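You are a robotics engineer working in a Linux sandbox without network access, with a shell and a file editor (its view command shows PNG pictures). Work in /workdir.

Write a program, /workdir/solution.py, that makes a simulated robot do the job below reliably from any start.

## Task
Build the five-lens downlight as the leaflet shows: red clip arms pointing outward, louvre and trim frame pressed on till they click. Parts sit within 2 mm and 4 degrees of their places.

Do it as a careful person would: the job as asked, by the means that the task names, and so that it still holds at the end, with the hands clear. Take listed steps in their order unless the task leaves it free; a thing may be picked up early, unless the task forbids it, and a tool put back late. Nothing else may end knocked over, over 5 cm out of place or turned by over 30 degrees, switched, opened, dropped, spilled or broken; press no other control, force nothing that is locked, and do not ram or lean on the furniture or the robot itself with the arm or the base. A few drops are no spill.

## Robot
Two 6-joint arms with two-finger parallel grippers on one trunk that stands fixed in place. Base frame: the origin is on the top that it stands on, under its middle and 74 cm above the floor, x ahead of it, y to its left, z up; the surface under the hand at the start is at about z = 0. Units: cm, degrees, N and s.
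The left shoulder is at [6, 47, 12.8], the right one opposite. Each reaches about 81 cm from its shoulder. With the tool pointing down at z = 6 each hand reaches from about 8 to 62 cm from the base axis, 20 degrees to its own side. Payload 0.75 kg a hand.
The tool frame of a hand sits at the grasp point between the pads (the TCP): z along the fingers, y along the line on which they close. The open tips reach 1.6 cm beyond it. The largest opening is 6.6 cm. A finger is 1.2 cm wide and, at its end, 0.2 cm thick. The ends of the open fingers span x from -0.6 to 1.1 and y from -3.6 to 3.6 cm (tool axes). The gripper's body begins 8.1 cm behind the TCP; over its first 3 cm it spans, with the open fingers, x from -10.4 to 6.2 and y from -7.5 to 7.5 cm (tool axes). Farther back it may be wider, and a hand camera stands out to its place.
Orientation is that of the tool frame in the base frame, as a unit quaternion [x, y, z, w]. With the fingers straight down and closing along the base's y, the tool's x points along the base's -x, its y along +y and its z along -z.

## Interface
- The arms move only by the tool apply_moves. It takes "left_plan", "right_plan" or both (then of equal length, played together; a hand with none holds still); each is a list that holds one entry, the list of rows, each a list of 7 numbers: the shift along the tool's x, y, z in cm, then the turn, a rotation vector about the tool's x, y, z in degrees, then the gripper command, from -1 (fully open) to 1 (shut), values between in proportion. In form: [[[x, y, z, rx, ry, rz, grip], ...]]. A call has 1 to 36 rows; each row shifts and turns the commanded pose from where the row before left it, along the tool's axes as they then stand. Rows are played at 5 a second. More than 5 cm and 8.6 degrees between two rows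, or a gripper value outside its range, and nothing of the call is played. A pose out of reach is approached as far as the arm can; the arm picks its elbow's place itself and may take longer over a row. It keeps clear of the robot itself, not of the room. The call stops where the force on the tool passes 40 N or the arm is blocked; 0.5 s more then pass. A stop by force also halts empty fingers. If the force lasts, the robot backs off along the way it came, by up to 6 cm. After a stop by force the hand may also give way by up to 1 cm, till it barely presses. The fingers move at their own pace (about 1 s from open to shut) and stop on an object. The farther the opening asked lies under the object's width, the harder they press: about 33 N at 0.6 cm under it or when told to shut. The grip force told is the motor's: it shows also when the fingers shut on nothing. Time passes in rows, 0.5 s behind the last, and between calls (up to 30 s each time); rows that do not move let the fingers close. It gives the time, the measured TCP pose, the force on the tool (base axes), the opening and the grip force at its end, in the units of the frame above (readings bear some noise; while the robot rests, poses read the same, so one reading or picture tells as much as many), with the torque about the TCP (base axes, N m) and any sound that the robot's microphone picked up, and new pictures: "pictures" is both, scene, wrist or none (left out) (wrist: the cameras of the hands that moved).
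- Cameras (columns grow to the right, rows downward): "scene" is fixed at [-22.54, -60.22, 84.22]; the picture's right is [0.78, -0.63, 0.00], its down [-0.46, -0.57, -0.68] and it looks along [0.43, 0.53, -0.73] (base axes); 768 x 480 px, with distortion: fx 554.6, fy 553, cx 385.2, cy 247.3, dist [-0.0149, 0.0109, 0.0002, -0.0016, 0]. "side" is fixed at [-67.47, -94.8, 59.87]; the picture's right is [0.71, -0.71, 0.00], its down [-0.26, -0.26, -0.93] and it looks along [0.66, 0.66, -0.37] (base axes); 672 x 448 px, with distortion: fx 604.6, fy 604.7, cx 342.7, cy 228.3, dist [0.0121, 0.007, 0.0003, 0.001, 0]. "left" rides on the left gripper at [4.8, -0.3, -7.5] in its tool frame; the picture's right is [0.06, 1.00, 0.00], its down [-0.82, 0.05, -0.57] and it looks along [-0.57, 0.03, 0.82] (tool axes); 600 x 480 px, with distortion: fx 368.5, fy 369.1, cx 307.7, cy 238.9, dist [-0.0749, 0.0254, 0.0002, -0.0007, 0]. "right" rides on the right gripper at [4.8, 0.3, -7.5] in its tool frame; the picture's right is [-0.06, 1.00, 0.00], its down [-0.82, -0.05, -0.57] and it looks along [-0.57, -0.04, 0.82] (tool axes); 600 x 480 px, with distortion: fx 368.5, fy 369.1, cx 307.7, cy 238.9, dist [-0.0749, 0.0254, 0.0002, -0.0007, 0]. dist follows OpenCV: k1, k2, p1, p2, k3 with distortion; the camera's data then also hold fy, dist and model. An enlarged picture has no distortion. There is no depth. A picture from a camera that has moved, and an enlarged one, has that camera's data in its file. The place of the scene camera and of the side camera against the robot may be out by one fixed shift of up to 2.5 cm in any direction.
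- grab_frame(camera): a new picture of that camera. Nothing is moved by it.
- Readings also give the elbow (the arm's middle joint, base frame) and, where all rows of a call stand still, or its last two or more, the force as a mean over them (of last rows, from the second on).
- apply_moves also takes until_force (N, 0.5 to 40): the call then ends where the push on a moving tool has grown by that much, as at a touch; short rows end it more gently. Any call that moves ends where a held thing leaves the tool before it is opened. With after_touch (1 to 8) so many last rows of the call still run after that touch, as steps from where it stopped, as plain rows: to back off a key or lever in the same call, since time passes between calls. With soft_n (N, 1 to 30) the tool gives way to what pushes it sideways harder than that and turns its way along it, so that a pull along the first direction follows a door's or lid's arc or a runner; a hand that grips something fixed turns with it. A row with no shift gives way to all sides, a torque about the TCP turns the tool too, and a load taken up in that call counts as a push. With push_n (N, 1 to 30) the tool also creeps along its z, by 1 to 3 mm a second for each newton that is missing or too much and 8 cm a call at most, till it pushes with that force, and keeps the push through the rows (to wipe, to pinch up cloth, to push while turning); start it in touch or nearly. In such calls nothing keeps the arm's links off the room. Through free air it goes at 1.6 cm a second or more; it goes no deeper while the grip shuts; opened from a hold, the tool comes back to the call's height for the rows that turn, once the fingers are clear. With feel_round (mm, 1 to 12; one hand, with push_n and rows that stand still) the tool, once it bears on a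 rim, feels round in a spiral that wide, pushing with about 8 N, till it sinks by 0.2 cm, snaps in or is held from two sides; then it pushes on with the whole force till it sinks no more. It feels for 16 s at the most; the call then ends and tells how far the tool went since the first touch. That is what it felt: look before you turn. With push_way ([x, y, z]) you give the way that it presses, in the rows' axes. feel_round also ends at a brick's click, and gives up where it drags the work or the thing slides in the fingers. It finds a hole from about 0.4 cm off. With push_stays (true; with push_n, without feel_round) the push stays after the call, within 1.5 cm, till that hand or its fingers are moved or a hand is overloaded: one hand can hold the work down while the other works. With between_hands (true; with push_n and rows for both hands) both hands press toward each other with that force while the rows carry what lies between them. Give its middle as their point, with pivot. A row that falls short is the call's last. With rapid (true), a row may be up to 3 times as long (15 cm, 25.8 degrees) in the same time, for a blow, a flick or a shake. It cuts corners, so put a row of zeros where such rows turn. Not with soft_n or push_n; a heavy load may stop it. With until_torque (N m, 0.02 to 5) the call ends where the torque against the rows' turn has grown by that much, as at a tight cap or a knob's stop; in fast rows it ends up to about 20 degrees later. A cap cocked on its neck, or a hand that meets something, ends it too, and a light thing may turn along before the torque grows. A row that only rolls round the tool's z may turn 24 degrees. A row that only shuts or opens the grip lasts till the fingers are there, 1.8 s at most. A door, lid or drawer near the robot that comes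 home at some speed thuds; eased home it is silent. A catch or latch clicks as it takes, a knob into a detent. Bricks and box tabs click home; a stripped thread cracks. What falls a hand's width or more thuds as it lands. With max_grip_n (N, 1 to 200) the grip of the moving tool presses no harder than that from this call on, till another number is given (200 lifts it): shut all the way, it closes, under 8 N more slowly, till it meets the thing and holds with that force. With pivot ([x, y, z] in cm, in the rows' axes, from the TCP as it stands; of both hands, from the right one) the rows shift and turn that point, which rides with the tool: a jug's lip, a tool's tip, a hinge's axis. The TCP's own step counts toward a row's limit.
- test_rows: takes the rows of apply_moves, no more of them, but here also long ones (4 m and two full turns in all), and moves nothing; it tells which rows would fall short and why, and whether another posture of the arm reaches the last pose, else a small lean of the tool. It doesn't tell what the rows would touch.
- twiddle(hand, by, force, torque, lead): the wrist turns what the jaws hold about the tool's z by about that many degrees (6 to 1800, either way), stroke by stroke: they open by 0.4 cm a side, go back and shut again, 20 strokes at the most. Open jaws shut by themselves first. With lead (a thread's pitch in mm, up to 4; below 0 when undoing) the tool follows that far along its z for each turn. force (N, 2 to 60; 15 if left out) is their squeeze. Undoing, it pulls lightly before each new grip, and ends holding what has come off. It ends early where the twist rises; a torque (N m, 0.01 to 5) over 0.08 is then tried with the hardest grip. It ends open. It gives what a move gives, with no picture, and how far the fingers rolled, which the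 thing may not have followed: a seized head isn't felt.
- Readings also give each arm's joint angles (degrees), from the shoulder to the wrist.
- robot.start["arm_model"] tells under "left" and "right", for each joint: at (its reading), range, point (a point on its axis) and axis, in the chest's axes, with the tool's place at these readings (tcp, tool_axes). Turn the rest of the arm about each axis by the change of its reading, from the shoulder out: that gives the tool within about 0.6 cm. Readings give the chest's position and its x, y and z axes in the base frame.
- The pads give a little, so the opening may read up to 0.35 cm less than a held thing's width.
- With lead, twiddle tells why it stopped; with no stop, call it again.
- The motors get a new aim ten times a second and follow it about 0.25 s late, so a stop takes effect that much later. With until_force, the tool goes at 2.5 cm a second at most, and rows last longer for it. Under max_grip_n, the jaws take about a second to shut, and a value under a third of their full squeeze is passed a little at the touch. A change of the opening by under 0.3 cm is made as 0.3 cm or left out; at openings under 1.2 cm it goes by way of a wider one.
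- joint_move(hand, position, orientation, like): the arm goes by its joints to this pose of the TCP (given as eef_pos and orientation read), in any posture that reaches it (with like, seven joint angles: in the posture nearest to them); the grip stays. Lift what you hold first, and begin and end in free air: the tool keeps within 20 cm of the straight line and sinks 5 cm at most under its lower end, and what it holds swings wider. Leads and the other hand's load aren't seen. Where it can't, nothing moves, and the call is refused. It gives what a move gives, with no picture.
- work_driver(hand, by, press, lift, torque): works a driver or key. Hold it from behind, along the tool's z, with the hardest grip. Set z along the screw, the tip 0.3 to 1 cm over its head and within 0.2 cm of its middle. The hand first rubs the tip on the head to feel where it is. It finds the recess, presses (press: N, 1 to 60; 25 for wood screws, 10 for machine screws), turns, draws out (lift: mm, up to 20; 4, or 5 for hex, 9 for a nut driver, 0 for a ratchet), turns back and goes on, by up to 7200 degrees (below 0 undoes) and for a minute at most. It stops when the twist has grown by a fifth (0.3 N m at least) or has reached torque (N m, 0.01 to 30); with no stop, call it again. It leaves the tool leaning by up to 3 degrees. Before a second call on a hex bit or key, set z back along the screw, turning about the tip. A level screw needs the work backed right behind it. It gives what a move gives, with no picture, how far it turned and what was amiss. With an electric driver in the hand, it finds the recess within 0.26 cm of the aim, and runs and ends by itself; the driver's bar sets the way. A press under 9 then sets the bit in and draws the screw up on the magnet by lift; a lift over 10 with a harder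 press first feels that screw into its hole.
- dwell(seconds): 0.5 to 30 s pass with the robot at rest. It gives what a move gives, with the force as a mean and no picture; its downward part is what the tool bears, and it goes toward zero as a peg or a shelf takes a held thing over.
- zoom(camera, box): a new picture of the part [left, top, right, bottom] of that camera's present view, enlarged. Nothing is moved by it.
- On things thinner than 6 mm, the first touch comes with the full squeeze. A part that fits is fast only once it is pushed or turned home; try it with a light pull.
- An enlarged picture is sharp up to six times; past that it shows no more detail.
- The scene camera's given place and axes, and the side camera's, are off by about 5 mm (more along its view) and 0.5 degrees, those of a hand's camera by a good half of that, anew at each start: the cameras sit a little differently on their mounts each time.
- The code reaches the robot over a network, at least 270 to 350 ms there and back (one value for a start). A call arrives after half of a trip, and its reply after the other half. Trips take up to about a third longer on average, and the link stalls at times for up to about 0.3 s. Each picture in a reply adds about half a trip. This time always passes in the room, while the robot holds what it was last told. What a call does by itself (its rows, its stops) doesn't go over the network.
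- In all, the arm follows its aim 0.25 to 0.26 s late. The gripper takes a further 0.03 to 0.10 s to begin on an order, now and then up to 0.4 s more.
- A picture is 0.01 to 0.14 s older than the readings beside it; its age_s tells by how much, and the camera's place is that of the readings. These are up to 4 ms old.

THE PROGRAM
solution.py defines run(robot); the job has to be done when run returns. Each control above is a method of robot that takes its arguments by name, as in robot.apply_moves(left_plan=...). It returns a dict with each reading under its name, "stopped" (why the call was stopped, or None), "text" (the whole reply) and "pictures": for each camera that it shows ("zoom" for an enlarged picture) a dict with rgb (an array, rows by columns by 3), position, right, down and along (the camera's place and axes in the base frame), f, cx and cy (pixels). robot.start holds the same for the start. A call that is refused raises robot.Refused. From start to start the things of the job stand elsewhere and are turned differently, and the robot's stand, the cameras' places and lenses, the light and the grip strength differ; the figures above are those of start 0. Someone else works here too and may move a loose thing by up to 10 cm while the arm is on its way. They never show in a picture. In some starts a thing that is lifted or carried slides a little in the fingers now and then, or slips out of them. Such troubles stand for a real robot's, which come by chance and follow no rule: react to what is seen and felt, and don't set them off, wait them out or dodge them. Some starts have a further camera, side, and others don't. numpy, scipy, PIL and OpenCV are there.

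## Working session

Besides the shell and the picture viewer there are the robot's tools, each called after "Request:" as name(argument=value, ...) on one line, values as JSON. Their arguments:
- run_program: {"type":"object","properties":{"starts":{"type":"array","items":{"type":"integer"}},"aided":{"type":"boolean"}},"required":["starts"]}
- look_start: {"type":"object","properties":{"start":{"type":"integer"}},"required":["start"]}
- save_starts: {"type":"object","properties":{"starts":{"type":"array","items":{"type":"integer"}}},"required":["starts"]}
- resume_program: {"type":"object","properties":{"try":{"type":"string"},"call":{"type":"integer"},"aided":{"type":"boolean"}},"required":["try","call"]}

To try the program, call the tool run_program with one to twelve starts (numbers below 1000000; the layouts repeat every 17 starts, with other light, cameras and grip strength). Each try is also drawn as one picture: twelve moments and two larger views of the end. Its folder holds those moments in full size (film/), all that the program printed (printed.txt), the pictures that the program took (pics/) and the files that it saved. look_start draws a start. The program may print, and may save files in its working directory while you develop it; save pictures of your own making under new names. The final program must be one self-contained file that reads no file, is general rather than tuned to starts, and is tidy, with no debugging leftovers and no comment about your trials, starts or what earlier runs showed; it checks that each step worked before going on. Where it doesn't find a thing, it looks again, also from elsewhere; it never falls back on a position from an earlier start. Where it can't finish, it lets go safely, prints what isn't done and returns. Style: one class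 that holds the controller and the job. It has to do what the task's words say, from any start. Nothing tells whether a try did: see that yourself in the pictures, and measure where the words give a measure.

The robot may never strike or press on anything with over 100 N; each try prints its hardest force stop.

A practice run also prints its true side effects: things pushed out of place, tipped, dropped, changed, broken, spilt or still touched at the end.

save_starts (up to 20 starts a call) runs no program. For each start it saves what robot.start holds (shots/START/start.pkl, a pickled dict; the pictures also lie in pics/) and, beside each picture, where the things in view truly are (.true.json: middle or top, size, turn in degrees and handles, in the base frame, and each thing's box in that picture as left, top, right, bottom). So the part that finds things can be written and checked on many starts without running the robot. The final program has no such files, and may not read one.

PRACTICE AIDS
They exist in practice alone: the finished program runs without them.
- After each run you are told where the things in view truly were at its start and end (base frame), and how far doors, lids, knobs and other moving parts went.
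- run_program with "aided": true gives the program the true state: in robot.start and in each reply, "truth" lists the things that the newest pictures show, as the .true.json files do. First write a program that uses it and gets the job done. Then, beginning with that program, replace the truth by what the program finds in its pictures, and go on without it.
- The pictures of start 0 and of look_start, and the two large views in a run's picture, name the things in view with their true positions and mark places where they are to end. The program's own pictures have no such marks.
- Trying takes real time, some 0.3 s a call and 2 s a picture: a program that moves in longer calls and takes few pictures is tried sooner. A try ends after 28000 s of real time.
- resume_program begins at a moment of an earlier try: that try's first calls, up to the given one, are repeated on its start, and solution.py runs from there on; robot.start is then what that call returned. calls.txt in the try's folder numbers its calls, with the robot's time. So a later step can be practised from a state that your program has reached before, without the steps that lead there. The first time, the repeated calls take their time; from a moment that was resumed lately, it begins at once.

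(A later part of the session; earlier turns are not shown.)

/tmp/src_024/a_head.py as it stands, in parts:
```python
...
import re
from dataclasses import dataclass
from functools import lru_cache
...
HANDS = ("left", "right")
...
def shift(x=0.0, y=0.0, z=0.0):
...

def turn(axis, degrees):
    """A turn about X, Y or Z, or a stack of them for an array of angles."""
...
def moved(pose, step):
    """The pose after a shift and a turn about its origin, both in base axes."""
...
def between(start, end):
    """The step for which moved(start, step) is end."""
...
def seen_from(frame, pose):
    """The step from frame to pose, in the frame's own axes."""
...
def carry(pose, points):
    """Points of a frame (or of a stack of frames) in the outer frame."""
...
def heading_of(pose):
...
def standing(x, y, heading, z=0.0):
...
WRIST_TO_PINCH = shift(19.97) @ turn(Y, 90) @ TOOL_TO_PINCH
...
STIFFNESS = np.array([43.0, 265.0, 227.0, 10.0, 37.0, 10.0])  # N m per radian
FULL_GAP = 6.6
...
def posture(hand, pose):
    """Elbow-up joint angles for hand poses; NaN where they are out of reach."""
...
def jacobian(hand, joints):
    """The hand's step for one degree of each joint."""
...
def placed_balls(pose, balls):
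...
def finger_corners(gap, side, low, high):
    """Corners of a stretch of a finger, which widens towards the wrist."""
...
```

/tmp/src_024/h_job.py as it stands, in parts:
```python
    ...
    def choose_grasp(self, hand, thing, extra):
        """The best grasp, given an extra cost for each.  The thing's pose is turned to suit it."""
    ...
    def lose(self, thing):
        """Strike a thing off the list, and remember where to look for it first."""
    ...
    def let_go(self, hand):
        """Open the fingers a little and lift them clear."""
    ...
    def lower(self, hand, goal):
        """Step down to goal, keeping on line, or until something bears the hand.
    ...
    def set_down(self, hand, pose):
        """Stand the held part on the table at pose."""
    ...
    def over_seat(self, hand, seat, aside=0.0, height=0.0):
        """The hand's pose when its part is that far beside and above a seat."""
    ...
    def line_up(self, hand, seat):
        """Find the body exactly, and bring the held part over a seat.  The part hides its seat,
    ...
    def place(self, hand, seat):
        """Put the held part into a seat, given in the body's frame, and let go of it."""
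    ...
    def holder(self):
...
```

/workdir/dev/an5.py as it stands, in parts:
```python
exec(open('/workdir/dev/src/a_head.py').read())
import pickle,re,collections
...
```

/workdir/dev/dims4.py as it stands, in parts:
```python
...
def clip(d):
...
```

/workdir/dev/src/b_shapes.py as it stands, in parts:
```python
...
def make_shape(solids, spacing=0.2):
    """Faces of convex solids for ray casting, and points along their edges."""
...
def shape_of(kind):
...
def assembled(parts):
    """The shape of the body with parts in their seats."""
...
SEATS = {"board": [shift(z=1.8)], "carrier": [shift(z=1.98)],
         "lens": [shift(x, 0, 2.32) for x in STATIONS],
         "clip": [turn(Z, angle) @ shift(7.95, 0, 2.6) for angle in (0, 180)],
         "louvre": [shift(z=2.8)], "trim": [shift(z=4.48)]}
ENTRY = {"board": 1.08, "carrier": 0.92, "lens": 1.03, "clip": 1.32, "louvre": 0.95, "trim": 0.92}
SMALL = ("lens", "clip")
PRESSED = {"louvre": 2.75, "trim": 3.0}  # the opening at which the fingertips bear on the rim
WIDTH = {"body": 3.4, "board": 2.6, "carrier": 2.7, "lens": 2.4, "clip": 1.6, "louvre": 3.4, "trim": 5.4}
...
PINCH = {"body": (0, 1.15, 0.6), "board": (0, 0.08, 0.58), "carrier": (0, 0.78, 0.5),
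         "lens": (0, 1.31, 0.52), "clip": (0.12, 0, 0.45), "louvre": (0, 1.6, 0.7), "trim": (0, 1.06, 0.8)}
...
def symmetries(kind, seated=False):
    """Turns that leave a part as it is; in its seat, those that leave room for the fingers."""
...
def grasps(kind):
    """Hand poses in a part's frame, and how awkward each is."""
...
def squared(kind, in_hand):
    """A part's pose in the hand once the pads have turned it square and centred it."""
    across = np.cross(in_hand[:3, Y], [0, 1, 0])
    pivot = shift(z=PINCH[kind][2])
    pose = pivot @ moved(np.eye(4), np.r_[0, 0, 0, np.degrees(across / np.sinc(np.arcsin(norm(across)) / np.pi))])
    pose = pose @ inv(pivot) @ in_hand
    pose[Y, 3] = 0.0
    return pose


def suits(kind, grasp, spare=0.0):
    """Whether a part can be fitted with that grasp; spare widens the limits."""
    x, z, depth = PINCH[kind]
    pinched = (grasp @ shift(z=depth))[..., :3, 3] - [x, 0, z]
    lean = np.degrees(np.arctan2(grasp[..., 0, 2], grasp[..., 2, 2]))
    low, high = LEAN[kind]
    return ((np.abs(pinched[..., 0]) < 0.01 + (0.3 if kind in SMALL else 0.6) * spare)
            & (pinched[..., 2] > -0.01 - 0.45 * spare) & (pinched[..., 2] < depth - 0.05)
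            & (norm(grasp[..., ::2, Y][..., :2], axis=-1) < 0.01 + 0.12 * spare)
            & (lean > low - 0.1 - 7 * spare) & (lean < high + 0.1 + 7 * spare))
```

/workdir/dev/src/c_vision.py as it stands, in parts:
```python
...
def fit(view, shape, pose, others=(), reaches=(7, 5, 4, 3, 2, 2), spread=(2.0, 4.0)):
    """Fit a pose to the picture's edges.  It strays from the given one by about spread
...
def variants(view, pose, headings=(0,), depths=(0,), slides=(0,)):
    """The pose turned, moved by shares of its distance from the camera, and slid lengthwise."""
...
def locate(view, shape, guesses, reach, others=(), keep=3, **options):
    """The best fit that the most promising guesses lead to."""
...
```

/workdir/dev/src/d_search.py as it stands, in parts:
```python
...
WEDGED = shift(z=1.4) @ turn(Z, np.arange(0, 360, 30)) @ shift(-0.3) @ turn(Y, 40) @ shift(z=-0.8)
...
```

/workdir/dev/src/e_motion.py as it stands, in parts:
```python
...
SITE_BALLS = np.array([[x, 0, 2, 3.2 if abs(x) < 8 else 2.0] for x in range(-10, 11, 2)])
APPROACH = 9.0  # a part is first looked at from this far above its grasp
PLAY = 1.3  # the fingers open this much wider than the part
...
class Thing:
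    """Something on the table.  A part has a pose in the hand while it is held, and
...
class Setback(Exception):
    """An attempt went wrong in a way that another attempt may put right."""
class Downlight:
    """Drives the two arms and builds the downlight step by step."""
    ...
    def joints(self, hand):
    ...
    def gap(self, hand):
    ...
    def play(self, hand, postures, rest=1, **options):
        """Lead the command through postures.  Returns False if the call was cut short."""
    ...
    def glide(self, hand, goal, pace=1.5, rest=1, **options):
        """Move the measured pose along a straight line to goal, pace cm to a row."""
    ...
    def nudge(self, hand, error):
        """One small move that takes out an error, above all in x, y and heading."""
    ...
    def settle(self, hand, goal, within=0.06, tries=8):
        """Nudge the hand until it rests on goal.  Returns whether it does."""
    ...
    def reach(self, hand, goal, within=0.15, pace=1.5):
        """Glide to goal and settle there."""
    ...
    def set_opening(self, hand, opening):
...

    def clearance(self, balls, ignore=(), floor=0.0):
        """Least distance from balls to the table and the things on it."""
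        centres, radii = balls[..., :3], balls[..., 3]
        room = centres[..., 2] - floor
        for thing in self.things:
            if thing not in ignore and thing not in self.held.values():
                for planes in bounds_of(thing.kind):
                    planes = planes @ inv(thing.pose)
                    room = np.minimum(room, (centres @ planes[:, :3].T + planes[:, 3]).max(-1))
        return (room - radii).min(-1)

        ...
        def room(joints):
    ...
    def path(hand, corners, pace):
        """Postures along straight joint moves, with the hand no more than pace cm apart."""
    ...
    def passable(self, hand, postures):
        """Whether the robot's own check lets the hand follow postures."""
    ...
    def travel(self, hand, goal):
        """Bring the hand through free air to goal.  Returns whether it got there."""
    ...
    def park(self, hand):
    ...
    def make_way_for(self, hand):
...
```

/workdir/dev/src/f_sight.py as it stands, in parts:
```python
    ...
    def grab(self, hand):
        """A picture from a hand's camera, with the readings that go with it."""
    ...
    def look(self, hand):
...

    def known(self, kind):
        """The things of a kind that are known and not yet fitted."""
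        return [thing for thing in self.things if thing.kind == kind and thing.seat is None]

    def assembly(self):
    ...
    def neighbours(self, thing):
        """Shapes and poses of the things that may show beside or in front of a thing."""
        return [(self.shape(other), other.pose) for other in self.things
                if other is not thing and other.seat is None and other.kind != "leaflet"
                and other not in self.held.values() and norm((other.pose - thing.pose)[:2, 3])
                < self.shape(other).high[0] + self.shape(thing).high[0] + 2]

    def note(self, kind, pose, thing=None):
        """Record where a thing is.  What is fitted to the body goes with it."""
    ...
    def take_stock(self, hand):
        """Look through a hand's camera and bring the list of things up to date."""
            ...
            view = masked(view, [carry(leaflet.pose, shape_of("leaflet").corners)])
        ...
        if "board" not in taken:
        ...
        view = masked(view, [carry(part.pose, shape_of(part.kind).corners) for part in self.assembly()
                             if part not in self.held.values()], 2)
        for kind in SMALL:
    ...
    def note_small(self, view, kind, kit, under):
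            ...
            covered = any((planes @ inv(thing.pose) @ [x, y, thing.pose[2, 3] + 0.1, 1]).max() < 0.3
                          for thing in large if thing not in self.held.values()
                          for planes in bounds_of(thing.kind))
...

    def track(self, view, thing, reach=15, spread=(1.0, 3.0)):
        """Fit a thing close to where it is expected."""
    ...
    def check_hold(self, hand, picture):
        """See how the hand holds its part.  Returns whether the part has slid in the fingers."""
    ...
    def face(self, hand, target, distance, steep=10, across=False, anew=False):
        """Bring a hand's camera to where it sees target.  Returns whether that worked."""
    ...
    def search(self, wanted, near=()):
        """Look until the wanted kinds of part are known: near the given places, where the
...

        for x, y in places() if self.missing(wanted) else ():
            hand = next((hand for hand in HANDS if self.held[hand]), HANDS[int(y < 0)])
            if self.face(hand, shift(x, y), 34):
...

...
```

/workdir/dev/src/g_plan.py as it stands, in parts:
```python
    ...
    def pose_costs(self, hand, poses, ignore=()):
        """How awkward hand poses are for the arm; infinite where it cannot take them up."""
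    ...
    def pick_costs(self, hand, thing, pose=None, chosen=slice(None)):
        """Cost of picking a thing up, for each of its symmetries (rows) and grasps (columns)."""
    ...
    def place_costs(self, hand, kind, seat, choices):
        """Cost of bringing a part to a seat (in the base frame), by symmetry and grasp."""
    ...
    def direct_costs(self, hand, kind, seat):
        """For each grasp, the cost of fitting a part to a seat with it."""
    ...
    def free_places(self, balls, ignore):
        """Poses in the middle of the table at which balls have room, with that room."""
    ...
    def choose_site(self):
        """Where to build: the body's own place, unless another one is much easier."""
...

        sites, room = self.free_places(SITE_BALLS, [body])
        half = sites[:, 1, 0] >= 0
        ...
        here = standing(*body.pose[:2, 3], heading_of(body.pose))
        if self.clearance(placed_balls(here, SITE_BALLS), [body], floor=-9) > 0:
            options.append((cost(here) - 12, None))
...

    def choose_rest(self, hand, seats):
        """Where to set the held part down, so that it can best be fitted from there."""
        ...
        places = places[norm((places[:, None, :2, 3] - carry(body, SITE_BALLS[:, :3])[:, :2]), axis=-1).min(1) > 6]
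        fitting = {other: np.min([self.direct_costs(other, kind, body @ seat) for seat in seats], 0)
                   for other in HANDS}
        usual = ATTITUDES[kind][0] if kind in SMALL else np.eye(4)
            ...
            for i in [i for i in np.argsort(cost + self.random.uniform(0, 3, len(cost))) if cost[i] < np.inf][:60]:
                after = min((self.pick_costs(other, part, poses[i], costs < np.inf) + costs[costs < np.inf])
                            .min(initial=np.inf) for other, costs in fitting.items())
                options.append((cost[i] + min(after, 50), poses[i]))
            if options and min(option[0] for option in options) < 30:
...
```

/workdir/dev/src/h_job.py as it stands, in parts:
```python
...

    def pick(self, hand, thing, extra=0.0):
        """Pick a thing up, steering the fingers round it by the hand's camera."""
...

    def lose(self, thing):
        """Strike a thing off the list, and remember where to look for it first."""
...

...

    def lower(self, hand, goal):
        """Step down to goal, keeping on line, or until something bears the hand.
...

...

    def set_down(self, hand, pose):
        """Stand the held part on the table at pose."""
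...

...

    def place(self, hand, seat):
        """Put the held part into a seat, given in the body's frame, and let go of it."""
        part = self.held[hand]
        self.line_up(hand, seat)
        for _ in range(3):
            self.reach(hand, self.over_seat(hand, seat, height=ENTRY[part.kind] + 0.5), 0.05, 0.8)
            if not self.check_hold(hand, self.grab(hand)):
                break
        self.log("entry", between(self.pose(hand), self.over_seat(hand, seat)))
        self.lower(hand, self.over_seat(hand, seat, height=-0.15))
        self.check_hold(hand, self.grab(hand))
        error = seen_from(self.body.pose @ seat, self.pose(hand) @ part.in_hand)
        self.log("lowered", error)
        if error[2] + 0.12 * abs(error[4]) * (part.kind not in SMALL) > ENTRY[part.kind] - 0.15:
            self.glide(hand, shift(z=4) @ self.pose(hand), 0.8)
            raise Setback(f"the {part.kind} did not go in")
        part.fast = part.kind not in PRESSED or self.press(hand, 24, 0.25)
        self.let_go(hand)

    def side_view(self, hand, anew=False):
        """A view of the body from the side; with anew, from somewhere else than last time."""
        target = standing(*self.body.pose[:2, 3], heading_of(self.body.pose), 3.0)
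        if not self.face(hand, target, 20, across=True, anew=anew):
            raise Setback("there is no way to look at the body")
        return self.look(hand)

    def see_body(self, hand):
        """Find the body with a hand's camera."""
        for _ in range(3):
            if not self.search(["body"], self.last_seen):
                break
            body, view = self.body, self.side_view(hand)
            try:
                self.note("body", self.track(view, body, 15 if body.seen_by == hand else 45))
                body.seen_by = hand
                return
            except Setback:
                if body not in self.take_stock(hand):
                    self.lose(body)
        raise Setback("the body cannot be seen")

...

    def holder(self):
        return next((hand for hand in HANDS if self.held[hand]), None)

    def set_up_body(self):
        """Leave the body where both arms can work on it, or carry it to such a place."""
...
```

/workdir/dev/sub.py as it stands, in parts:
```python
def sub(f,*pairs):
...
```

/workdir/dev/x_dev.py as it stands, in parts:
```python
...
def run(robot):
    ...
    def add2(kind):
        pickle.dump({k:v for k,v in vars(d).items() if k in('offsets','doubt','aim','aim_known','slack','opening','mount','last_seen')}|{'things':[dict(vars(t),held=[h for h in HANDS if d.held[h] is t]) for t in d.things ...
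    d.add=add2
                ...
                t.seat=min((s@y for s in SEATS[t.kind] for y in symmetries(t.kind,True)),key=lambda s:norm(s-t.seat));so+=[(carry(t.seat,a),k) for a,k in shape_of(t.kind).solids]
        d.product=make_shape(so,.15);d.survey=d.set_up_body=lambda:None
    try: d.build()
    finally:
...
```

```bash
cd /workdir && python3 - <<'E'
import sys;sys.path.insert(0,'dev')
from sub import sub
sub('b_shapes.py',
'''norm(grasp[..., ::2, Y][..., :2], axis=-1)''','''norm(grasp[..., ::2, Y], axis=-1)''',
'''    across = np.cross(in_hand[:3, Y], [0, 1, 0])
    pivot = shift(z=PINCH[kind][2])
    pose = pivot @ moved(np.eye(4), np.r_[0, 0, 0, np.degrees(across / np.sinc(np.arcsin(norm(across)) / np.pi))])
    pose = pose @ inv(pivot) @ in_hand
''','''    pivot = shift(z=PINCH[kind][2])
    pose = pivot.copy()
    pose[:3, :3] = Rotation.align_vectors([0, np.sign(in_hand[Y, Y]), 0], in_hand[:3, Y])[0].as_matrix()
    pose = pose @ inv(pivot) @ in_hand
''',
'''SMALL = ("lens", "clip")''','''CARRIER_TOP = 3.28
SMALL = ("lens", "clip")''')
sub('g_plan.py',
'''        if self.clearance(placed_balls(here, SITE_BALLS), [body], floor=-9) > 0:''',
'''        if not self.holder() and self.clearance(placed_balls(here, SITE_BALLS), self.assembly(), floor=-9) > 0:''',
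'''self.free_places(SITE_BALLS, [body])''','''self.free_places(SITE_BALLS, self.assembly())''')
sub('f_sight.py',
'''    def known(self, kind):''','''    def holder(self):
        return next((hand for hand in HANDS if self.held[hand]), None)

    def known(self, kind):''',
'''            hand = next((hand for hand in HANDS if self.held[hand]), HANDS[int(y < 0)])''',
'''            hand = self.holder() or HANDS[int(y < 0)]''',
'''                if other is not thing and other.seat is None and other.kind != "leaflet"
''','''                if other is not thing and other.seat is None and other.kind != "leaflet"
''')
sub('e_motion.py','''thing not in ignore and thing not in self.held.values():''','''thing not in ignore and not self.carried(thing):''',
'''    def clearance(self, balls''','''    def carried(self, thing):
        return (thing if thing.seat is None else self.body) in self.held.values()

    def clearance(self, balls''')
sub('f_sight.py','''                             if part not in self.held.values()], 2)''','''                             if not self.carried(part)], 2)''',
'''for thing in large if thing not in self.held.values()''','''for thing in large if not self.carried(thing)''')
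s=open('dev/src/h_job.py').read()
a=s.index('    def pick(self');b=s.index('    def lose(self')
s=s[:a]+'''    def balk(self, hand, pose, penalty):
        """Make grasps like this one less attractive from now on."""
        self.balked.append((hand, posture(hand, pose), penalty))

    def approach(self, hand, thing, extra):
        """Bring the open hand above a thing, look at it, and return the grasp for it."""
        self.make_way_for(hand)
        self.opening[hand] = min(WIDTH[thing.kind] + PLAY, FULL_GAP)
        thing.seen_by = None
        for _ in range(8):
            grasp = self.choose_grasp(hand, thing, extra)
            line = thing.pose @ grasp @ np.array([shift(z=z) for z in np.linspace(APPROACH, -0.6, 6)])
            if thing.seen_by and norm(between(self.pose(hand), line[0]) / [1, 1, 1, 5, 5, 5]) < 3.5:
                postures = posture(hand, line)
                if np.isfinite(postures).all() and self.passable(hand, postures):
                    return grasp
                self.balk(hand, thing.pose @ grasp, 60)
            elif self.travel(hand, line[0]):
                if thing not in self.take_stock(hand):
                    self.lose(thing)
                    view = self.view(hand, self.state["pictures"][hand])
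                    self.note(thing.kind, self.track(view, thing, 30), thing)
                thing.seen_by = hand
            else:
                self.balk(hand, thing.pose @ grasp, 30)
        raise Setback(f"there is no way to the {thing.kind}")

    def pick(self, hand, thing, extra=0.0):
        """Pick a thing up, steering the fingers round it by the hand's camera."""
        kind, grasp = thing.kind, self.approach(hand, thing, extra)
        self.log("grasp", seen_from(np.eye(4), grasp))
        self.balk(hand, thing.pose @ grasp, 8)  # taken back once the grasp holds
        for height in (3.0, 0.7):
            self.reach(hand, thing.pose @ grasp @ shift(z=height), 0.12)
            self.note(kind, self.track(self.look(hand), thing), thing)
        self.settle(hand, thing.pose @ grasp @ shift(z=0.35), 0.06, 4)
        if self.lower(hand, thing.pose @ grasp) > 0.45:
            raise Setback(f"the fingers are blocked beside the {kind}")
        self.set_opening(hand, WIDTH[kind] - 1.0)
        thing.in_hand, self.held[hand] = inv(self.pose(hand)) @ thing.pose, thing
        excess = self.gap(hand) - WIDTH[kind] + 0.1
        if excess < 0.2:
            thing.in_hand = squared(kind, thing.in_hand)
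        if not -0.4 < excess < 0.4 + 2 * abs(grasp[2, 1]):
            self.let_go(hand)
            raise Setback(f"the fingers missed the {kind}")
        self.glide(hand, shift(z=5) @ self.pose(hand), 1.0)
        self.check_hold(hand, self.grab(hand))
        self.balked.pop()

'''+s[b:]
a=s.index('    def lower(self');b=s.index('    def set_down(self')
s=s[:a]+'''    def lower(self, hand, goal, slack=0.0):
        """Step down to goal, keeping within slack of the line, or until something bears the
        hand.  Returns the height that is left."""
        owed, free_aim = 0.0, self.aim[hand]
        while owed < 0.6:
            error = between(self.pose(hand), goal)
            height = -error[2]
            if height < 0.06 + slack / 2:
                return height
            error[2] = -min(height + 0.03, 0.3)
            error[[0, 1, 3, 4]] -= np.clip(error[[0, 1, 3, 4]], -np.repeat([slack, 0.4], 2), np.repeat([slack, 0.4], 2))
            if not self.nudge(hand, error * np.r_[[owed < 0.2] * 2, 1, [owed < 0.2] * 3]):
                raise Setback("the arm was stopped")
            sunk = height - (self.pose(hand) - goal)[2, 3]
            owed = max(owed - error[2] - 1.3 * sunk, 0.0)
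            if sunk > 0.08:
                free_aim = self.aim[hand]
        self.play(hand, [free_aim])
        return (self.pose(hand) - goal)[2, 3]

    def press(self, hand, most, sink):
        """Push straight down, harder and harder up to most newtons, until it clicks or the hand
        has sunk by sink."""
        start, nominal, top = self.aim[hand], self.joints(hand), self.pose(hand)
        give = -np.degrees(np.degrees(jacobian(hand, nominal)[2]) / 100 / STIFFNESS)  # per newton
        trim, clicks = np.zeros(6), self.clicks
        for force in range(4, most + 1, 2):
            if not self.play(hand, [start + give * force + trim]):
                return
            self.log("press", force, between(top, self.pose(hand)), self.state[f"{hand}_wrist_force"])
            if self.clicks > clicks or (top - self.pose(hand))[2, 3] > sink:
                break
            drift = ((self.pose(hand) - top) @ inv(WRIST_TO_PINCH))[:2, 3]
            trim += posture(hand, shift(*-drift) @ top) - nominal
        self.play(hand, np.linspace(self.aim[hand], start, 4)[1:])

    def press_home(self, part):
        """Press with both fingertips on the rim of a part that lies on its seat."""
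        top = symmetries(part.kind) @ shift(z=shape_of(part.kind).high[2])
        touches = (top[:, None] @ turn(Y, [0, 6, -6, 12, -12])).reshape(-1, 4, 4)
        costs = np.array([self.pose_costs(hand, part.pose @ touches, self.assembly()) for hand in HANDS])
        row, column = np.unravel_index(costs.argmin(), costs.shape)
        hand, touch, clicks = HANDS[row], touches[column], self.clicks
        self.see_body(hand)
        self.opening[hand] = PRESSED[part.kind]
        if not self.travel(hand, part.pose @ touch @ shift(z=6)):
            raise Setback(f"there is no way to the {part.kind}")
        for height in (3.0, 0.6):
            self.note("body", self.track(self.look(hand), self.body, 21))
            self.reach(hand, part.pose @ touch @ shift(z=height), 0.1)
        self.lower(hand, shift(z=-0.5) @ part.pose @ touch)
        self.press(hand, 36, 0.5)
        self.glide(hand, shift(z=5) @ self.pose(hand), 1.0)
        part.fast = self.clicks > clicks
        self.inspect(hand, [part])
        if not part.fast:
            raise Setback(f"the {part.kind} did not click")

'''+s[b:]
a=s.index('    def place(self')
s=s[:a]+'''    def place(self, hand, seat):
        """Put the held part into a seat, given in the body's frame, and let go of it."""
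        part, kind, clicks = self.held[hand], self.held[hand].kind, self.clicks
        self.line_up(hand, seat)
        for _ in range(3):
            self.reach(hand, self.over_seat(hand, seat, height=ENTRY[kind] + 0.5), 0.05, 0.8)
            if not self.check_hold(hand, self.grab(hand)):
                break
        self.log("entry", between(self.pose(hand), self.over_seat(hand, seat)))
        if kind == "lens":  # it is let go before the fingertips touch the carrier and jolt the others
            tips = carry(seat @ inv(part.in_hand), finger_corners(0, 1, 0, 0))[:, 2].min()
            self.lower(hand, self.over_seat(hand, seat, height=max(CARRIER_TOP + 0.1 - tips, 0.1)), 0.12)
        else:
            self.lower(hand, self.over_seat(hand, seat, height=-0.15))
        self.check_hold(hand, self.grab(hand))
        error = seen_from(self.body.pose @ seat, self.pose(hand) @ part.in_hand)
        self.log("lowered", error)
        if error[2] + 0.12 * abs(error[4]) * (kind not in SMALL) > ENTRY[kind] - 0.15:
            self.glide(hand, shift(z=4) @ self.pose(hand), 0.8)
            raise Setback(f"the {kind} did not go in")
        if kind in PRESSED and self.clicks == clicks:
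            self.press(hand, 28, 0.25)
        self.let_go(hand)
        part.fast = kind in PRESSED and self.clicks > clicks
        self.set_seat(part, seat)

    # ---- checking

    def set_seat(self, part, seat):
        """Record that a part is in a seat, or with None, that it is not."""
        part.seat = seat
        self.product = assembled([thing for thing in self.things if thing.seat is not None])
        self.note("body", self.body.pose)

    def side_view(self, hand, steep=20, anew=False):
        """A view of the body from the side; with anew, from somewhere else than last time."""
        target = standing(*self.body.pose[:2, 3], heading_of(self.body.pose), 3.0)
        if not self.face(hand, target, 20, steep, across=True, anew=anew):
            raise Setback("there is no way to look at the body")
        return self.look(hand)

    def see_body(self, hand):
        """Find the body with a hand's camera."""
        for _ in range(3):
            if not self.search(["body"], self.last_seen):
                break
            body, view = self.body, self.side_view(hand)
            try:
                self.note("body", self.track(view, body, 15 if body.seen_by == hand else 45))
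                body.seen_by = hand
                return
            except Setback:
                if body not in self.take_stock(hand):
                    self.lose(body)
        raise Setback("the body cannot be seen")

    def judge(self, view, part):
        """How much a view speaks for a part being in its seat (above 0) or against it, and
        the pose that the part has otherwise, if it is seen at all."""
        shape = shape_of(part.kind)
        rest = assembled([thing for thing in self.things if thing.seat is not None and thing is not part])
        others = [(rest, self.body.pose)]
        found = fit(view, shape, part.pose, others, spread=(0.1, 0.5) if part.kind == "lens" else (0.3, 3.0))
        limits = np.array([0.25, 0.25, 0.45 if part.kind in PRESSED else 0.3, 5, 6, 5])
        error = np.abs(seen_from(part.pose, found.pose) / limits).max()
        score = min(found.support - 0.48, 0.3 * (1 - error))
        self.log("judge", part.kind, round(found.support, 2), round(found.share, 2), seen_from(part.pose, found.pose))
        if part.kind == "lens":
            wedged = locate(view, shape, part.pose @ WEDGED, 3, others, keep=4, reaches=(3, 2, 2), spread=(0.1, 4))
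            self.log("   wedged", round(wedged.support, 2))
            score = min(score, found.support - wedged.support + 0.03)
            found = wedged
        return score, found.pose if found.support > 0.48 else None

    def inspect(self, hand, parts):
        """Check that parts sit in their seats, if need be from two sides, and unseat those that don't."""
        body, scores, poses = self.body, dict.fromkeys(parts, 0.0), {}
        steep = 50 if any(part.kind == "lens" for part in parts) else 20
        for anew in (False, True):
            view, rest = self.side_view(hand, steep, anew), [
                thing for thing in self.things if thing.seat is not None and thing not in parts]
            guesses = variants(view, body.pose, (-2, 0, 2), (-0.03, 0, 0.03))
            seen = locate(view, self.product, guesses, 15 if body.seen_by == hand else 45)
            if seen.support < 0.55:
                seen = max(seen, locate(view, assembled(rest), guesses, 45), key=lambda found: found.support)
            self.log("inspect", round(seen.support, 2))
            if seen.support < 0.45:
                self.see_body(hand)
                continue
            self.note("body", seen.pose).seen_by = hand
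            for part in parts:
                score, poses[part] = self.judge(view, part)
                scores[part] += score + part.fast
            parts = [part for part in parts if scores[part] < 0.08 * (not anew)]
            if not parts:
                return
        for part in parts:
            self.set_seat(part, None)
            if poses.get(part) is None:
                self.lose(part)
            else:
                part.pose = poses[part]
        raise Setback(f"the {parts[0].kind} does not sit right")

    # ---- the job

    def free_seats(self, kind):
        taken = [thing.seat[:3, 3] for thing in self.things if thing.kind == kind and thing.seat is not None]
        return [seat for seat in SEATS[kind] if all(norm(seat[:3, 3] - place) > 1 for place in taken)]

    def to_do(self):
        return [kind for kind in SEATS for _ in self.free_seats(kind)]

    def set_up_body(self):
        """Leave the body where both arms can work on it, or carry it to such a place."""
        if not self.search(["body"], self.last_seen):
            raise Setback("the body was not found")
        body, site = self.body, self.choose_site()
        self.log("site", None if site is None else (site[:2, 3], heading_of(site)))
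        if site is None:
            return
        sites = site @ symmetries("body")
        if not self.holder():
            choices = grasps("body")[0]
            extra = {hand: sum(self.pose_costs(hand, shift(z=z) @ sites[:, None] @ choices, self.assembly())
                               for z in (0, 7)).min(0) for hand in HANDS}
            hand = min(HANDS, key=lambda hand: (self.pick_costs(hand, body) + extra[hand]).min())
            self.pick(hand, body, extra[hand])
        hand = self.holder()
        self.set_down(hand, sites[self.pose_costs(hand, sites @ inv(body.in_hand), self.assembly()).argmin()])
        self.see_body(hand)

    def find(self, kind):
        """Make sure that a loose part of this kind is known, unless it has fallen into its seat."""
        if not self.known(kind) and self.last_seen and self.body in self.things:
            strays = [Thing(kind, self.body.pose @ seat) for seat in self.free_seats(kind)]
            for stray, seat in zip(strays, self.free_seats(kind)):
                self.things.append(stray)
                self.set_seat(stray, seat)
            places = self.last_seen
            with suppress(Setback):
                self.inspect(self.body.seen_by or "left", strays)
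            self.last_seen = places
        if self.free_seats(kind) and not self.search([kind, "body"], self.last_seen):
            raise Setback(f"no {kind} was found")

    def fetch(self, kind):
        """Pick up a part of this kind, if possible with a grasp that lets it be fitted."""
        body, options = self.body, []
        fitting = {hand: np.min([self.direct_costs(hand, kind, body.pose @ seat)
                                 for seat in self.free_seats(kind)], 0) for hand in HANDS}
        if min(costs.min() for costs in fitting.values()) == np.inf:
            self.persist(self.set_up_body)
            raise Setback(f"the seat of the {kind} was out of reach")
        for hand, thing in product(HANDS, self.known(kind)):
            extra = np.minimum(fitting[hand], 40)
            options.append(((self.pick_costs(hand, thing) + extra).min() - (body.seen_by == hand), hand, thing, extra))
        cost, hand, thing, extra = min(options, key=lambda option: option[0])
        self.log("fetch", kind, hand, round(cost, 1), thing.pose[:3, 3])
        if cost == np.inf:
            places = [thing.pose[:2, 3] for thing in self.known(kind)]
            self.search([kind] * (len(places) + 1), places)
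            raise Setback(f"the {kind} is out of reach")
        if cost < 39 and body.seen_by != hand:
            self.see_body(hand)
        self.pick(hand, thing, extra)

    def add(self, kind):
        """Fit one part of this kind, by way of the table if it needs a new grasp."""
        for _ in range(4):
            if not self.holder():
                self.find(kind)
                if not self.free_seats(kind):
                    return
                self.fetch(kind)
            hand, body = self.holder(), self.body
            part, seats = self.held[hand], self.free_seats(kind)
            grasp = inv(part.in_hand)
            self.log("in hand", seen_from(np.eye(4), grasp), self.gap(hand))
            if suits(kind, grasp, spare=1.0) and body.seen_by != hand and min(
                    self.place_costs(hand, kind, body.pose @ seat, grasp[None]).min() for seat in seats) < np.inf:
                self.see_body(hand)
            cost = np.array([self.place_costs(hand, kind, body.pose @ seat, grasp[None])[:, 0] for seat in seats])
            if suits(kind, grasp, spare=1.0) and cost.min() < np.inf:
                cost += np.abs(symmetries(kind, True)[:, 0, 1]) * 3
                number, variant = np.unravel_index(cost.argmin(), cost.shape)
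                self.place(hand, seats[number] @ symmetries(kind, True)[variant])
                last = kind in SMALL and not self.free_seats(kind)
                self.inspect(hand, [thing for thing in self.assembly() if thing is part or last and thing.kind in SMALL])
                return
            self.set_down(hand, self.choose_rest(hand, seats))
        raise Setback(f"no grasp of the {kind} lets it be fitted")

    def next_step(self):
        """Do what comes next in the leaflet's order, given what is done."""
        part = self.holder() and self.held[self.holder()]
        loose = [thing for thing in self.assembly() if thing.kind in PRESSED and not thing.fast]
        if part is self.body:
            self.set_up_body()
        elif loose and not part:
            self.press_home(loose[0])
        else:
            self.add(part.kind if part else self.to_do()[0])

    def undone(self):
        return [thing.kind for thing in self.assembly() if thing.kind in PRESSED and not thing.fast] + self.to_do()

    def recover(self):
        """After a setback, lift the hands clear and forget what they no longer hold."""
        for hand in HANDS:
            part = self.held[hand]
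            if part and self.gap(hand) < WIDTH[part.kind] - 0.6:
                self.held[hand] = None
                self.lose(part)
                self.last_seen = [self.pose(hand)[:2, 3]]
            if self.pose(hand)[2, 3] < 9:
                self.glide(hand, shift(z=10 - self.pose(hand)[2, 3]) @ self.pose(hand), 1.0)

    def persist(self, step, *arguments, tries=7):
        """Carry out a step, and try it again after a setback."""
        for attempt in range(tries):
            try:
                return step(*arguments)
            except Setback as setback:
                print(f"Setback: {setback}.")
                self.recover()
                if attempt == tries - 1:
                    raise

    def put_away(self):
        """Set down whatever is still held, gently, wherever there is room."""
        hand = self.holder()
        if hand:
            kind = self.held[hand].kind
            self.set_down(hand, self.choose_rest(hand, []))

    def build(self):
        """Do the whole job, and say what is left undone if that proves impossible."""
        with suppress(Setback):
            self.persist(self.survey)
            self.persist(self.search, ["body"] + self.to_do())
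            self.persist(self.set_up_body)
            for _ in range(30):
                if self.undone():
                    self.persist(self.next_step)
        with suppress(Setback):
            self.persist(self.put_away, tries=3)
        for hand in HANDS:
            self.park(hand)
        print("Not done: " + ", ".join(self.undone()) if self.undone() else "The downlight is built.")

    def log(self, *words):
        pass


def run(robot):
    Downlight(robot).build()
'''
s=s.replace('''            kind = self.held[hand].kind
            self.set_down(hand, self.choose_rest(hand, []))''','''            self.set_down(hand, self.choose_rest(hand, []))''')
open('dev/src/h_job.py','w').write(s)
sub('a_head.py','from dataclasses','from contextlib import suppress\nfrom dataclasses')
sub('g_plan.py',
'''        fitting = {other: np.min([self.direct_costs(other, kind, body @ seat) for seat in seats], 0)
                   for other in HANDS}''','''        fitting = {other: np.min([self.direct_costs(other, kind, body @ seat) for seat in seats], 0)
                   for other in HANDS if seats}''',
'''                after = min((self.pick_costs(other, part, poses[i], costs < np.inf) + costs[costs < np.inf])
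                            .min(initial=np.inf) for other, costs in fitting.items())
                options.append((cost[i] + min(after, 50), poses[i]))''',
'''                after = [(self.pick_costs(other, part, poses[i], costs < np.inf) + costs[costs < np.inf])
                         .min(initial=np.inf) for other, costs in fitting.items()]
                options.append((cost[i] + min(after + [50]), poses[i]))''')
s=open('dev/x_dev.py').read()
s=s.replace("d.product=make_shape(so,.15);d.survey=d.set_up_body=lambda:None","d.product=make_shape(so,.15);d.survey=lambda:None;sub_=d.set_up_body\n        def first(): d.set_up_body=sub_\n        d.set_up_body=first")
s=s.replace("'mount','last_seen')","'mount','last_seen','balked')")
s=s.replace("    try: d.build()","    if 'HOOK' in globals(): HOOK(d)\n    try: d.build()")
open('dev/x_dev.py','w').write(s)
E
sh dev/mk.sh; time python3 dev/t_plan.py "range(17)"
```

```text
0 body [19.3 -1.9] -176 -> [28.  0.] 30 3s pick 1  boar l2 carr r50 lens l0 l5 l2 l5 r0 clip l43 l1 louv r46 trim r0
1 body [38.1 -5.3] 128 -> [34. -3.] 75 4s pick 0  boar l5 carr r2 lens l0 l1 l0 l0 r0 clip l43 l1 louv r0 trim r0
2 body [15.1  2. ] -94 -> [ 28. -15.] 75 1s pick 7  boar l43 carr r0 lens l86 l6 l6 l10 linf clip r2 l43 louv linf trim r6
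3 body [18.1  2.6] -91 -> [28.  6.] 150 2s pick 3  boar l2 carr l4 lens l3 l46 l3 l0 l3 clip l2 l2 louv r40 trim r40
4 body [17.  -4.3] -173 -> [22. -6.] 90 2s pick 2  boar l42 carr r1 lens l3 l1 l1 l1 l8 clip l3 l3 louv r74 trim r6
5 body [36.3  4.6] 92 -> [31.  0.] 45 4s pick 0  boar l2 carr l1 lens l16 l0 l2 l48 l7 clip l2 l4 louv r0 trim r1
6 body [34.6 -6.4] 89 -> [31.  0.] 45 6s pick 0  boar l2 carr r3 lens l0 l1 l3 r0 r5 clip l52 l2 louv r0 trim r1
7 body [30.4  0.9] -119 -> [28.  0.] 30 6s pick 0  boar l2 carr l53 lens l0 l0 l3 l0 l0 clip l44 l2 louv r0 trim r0
8 body [22.7  7.8] -170 -> [28.  0.] 165 4s pick 0  boar l2 carr r0 lens l0 l5 l8 l0 l0 clip l3 l43 louv r1 trim r3
9 body [ 12.5 -20.2] 30 -> [ 22. -18.] 75 2s pick 2  boar l42 carr r0 lens l8 r0 r1 r6 r1 clip l12 l43 louv r0 trim r0
10 body [ 40.7 -27. ] -6 -> stay 2s  boar l42 carr r0 lens l42 l40 r0 r1 r8 clip l42 l46 louv r5 trim r0
11 body [35.2  7.4] 168 -> [37. -3.] 90 4s pick 0  boar l6 carr r3 lens l0 l0 l3 l3 r0 clip r2 l6 louv r0 trim r2
12 body [ 21.7 -14.8] -29 -> stay 2s  boar l42 carr r1 lens r10 l40 l40 r0 l41 clip l42 r2 louv r0 trim r43
13 body [ 27.2 -10. ] 91 -> stay 3s  boar l9 carr r0 lens l1 l1 l1 l31 l9 clip l2 l2 louv r0 trim r0
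14 body [ 26.3 -30.2] 77 -> [28. -3.] 165 3s pick 0  boar l2 carr r50 lens l0 l0 l5 l11 r0 clip l4 l102 louv r0 trim r0
15 body [25.  -3.9] 156 -> stay 4s  boar l2 carr r4 lens l3 l4 l1 l1 r0 clip l45 l47 louv r46 trim r0
16 body [21.8 -4.6] -82 -> [37. 12.] 90 3s pick 0  boar l2 carr r44 lens l0 l0 l0 l3 l0 clip r7 l3 louv r40 trim r40
real	1m24.309s
user	1m23.767s
sys	0m0.644s
```

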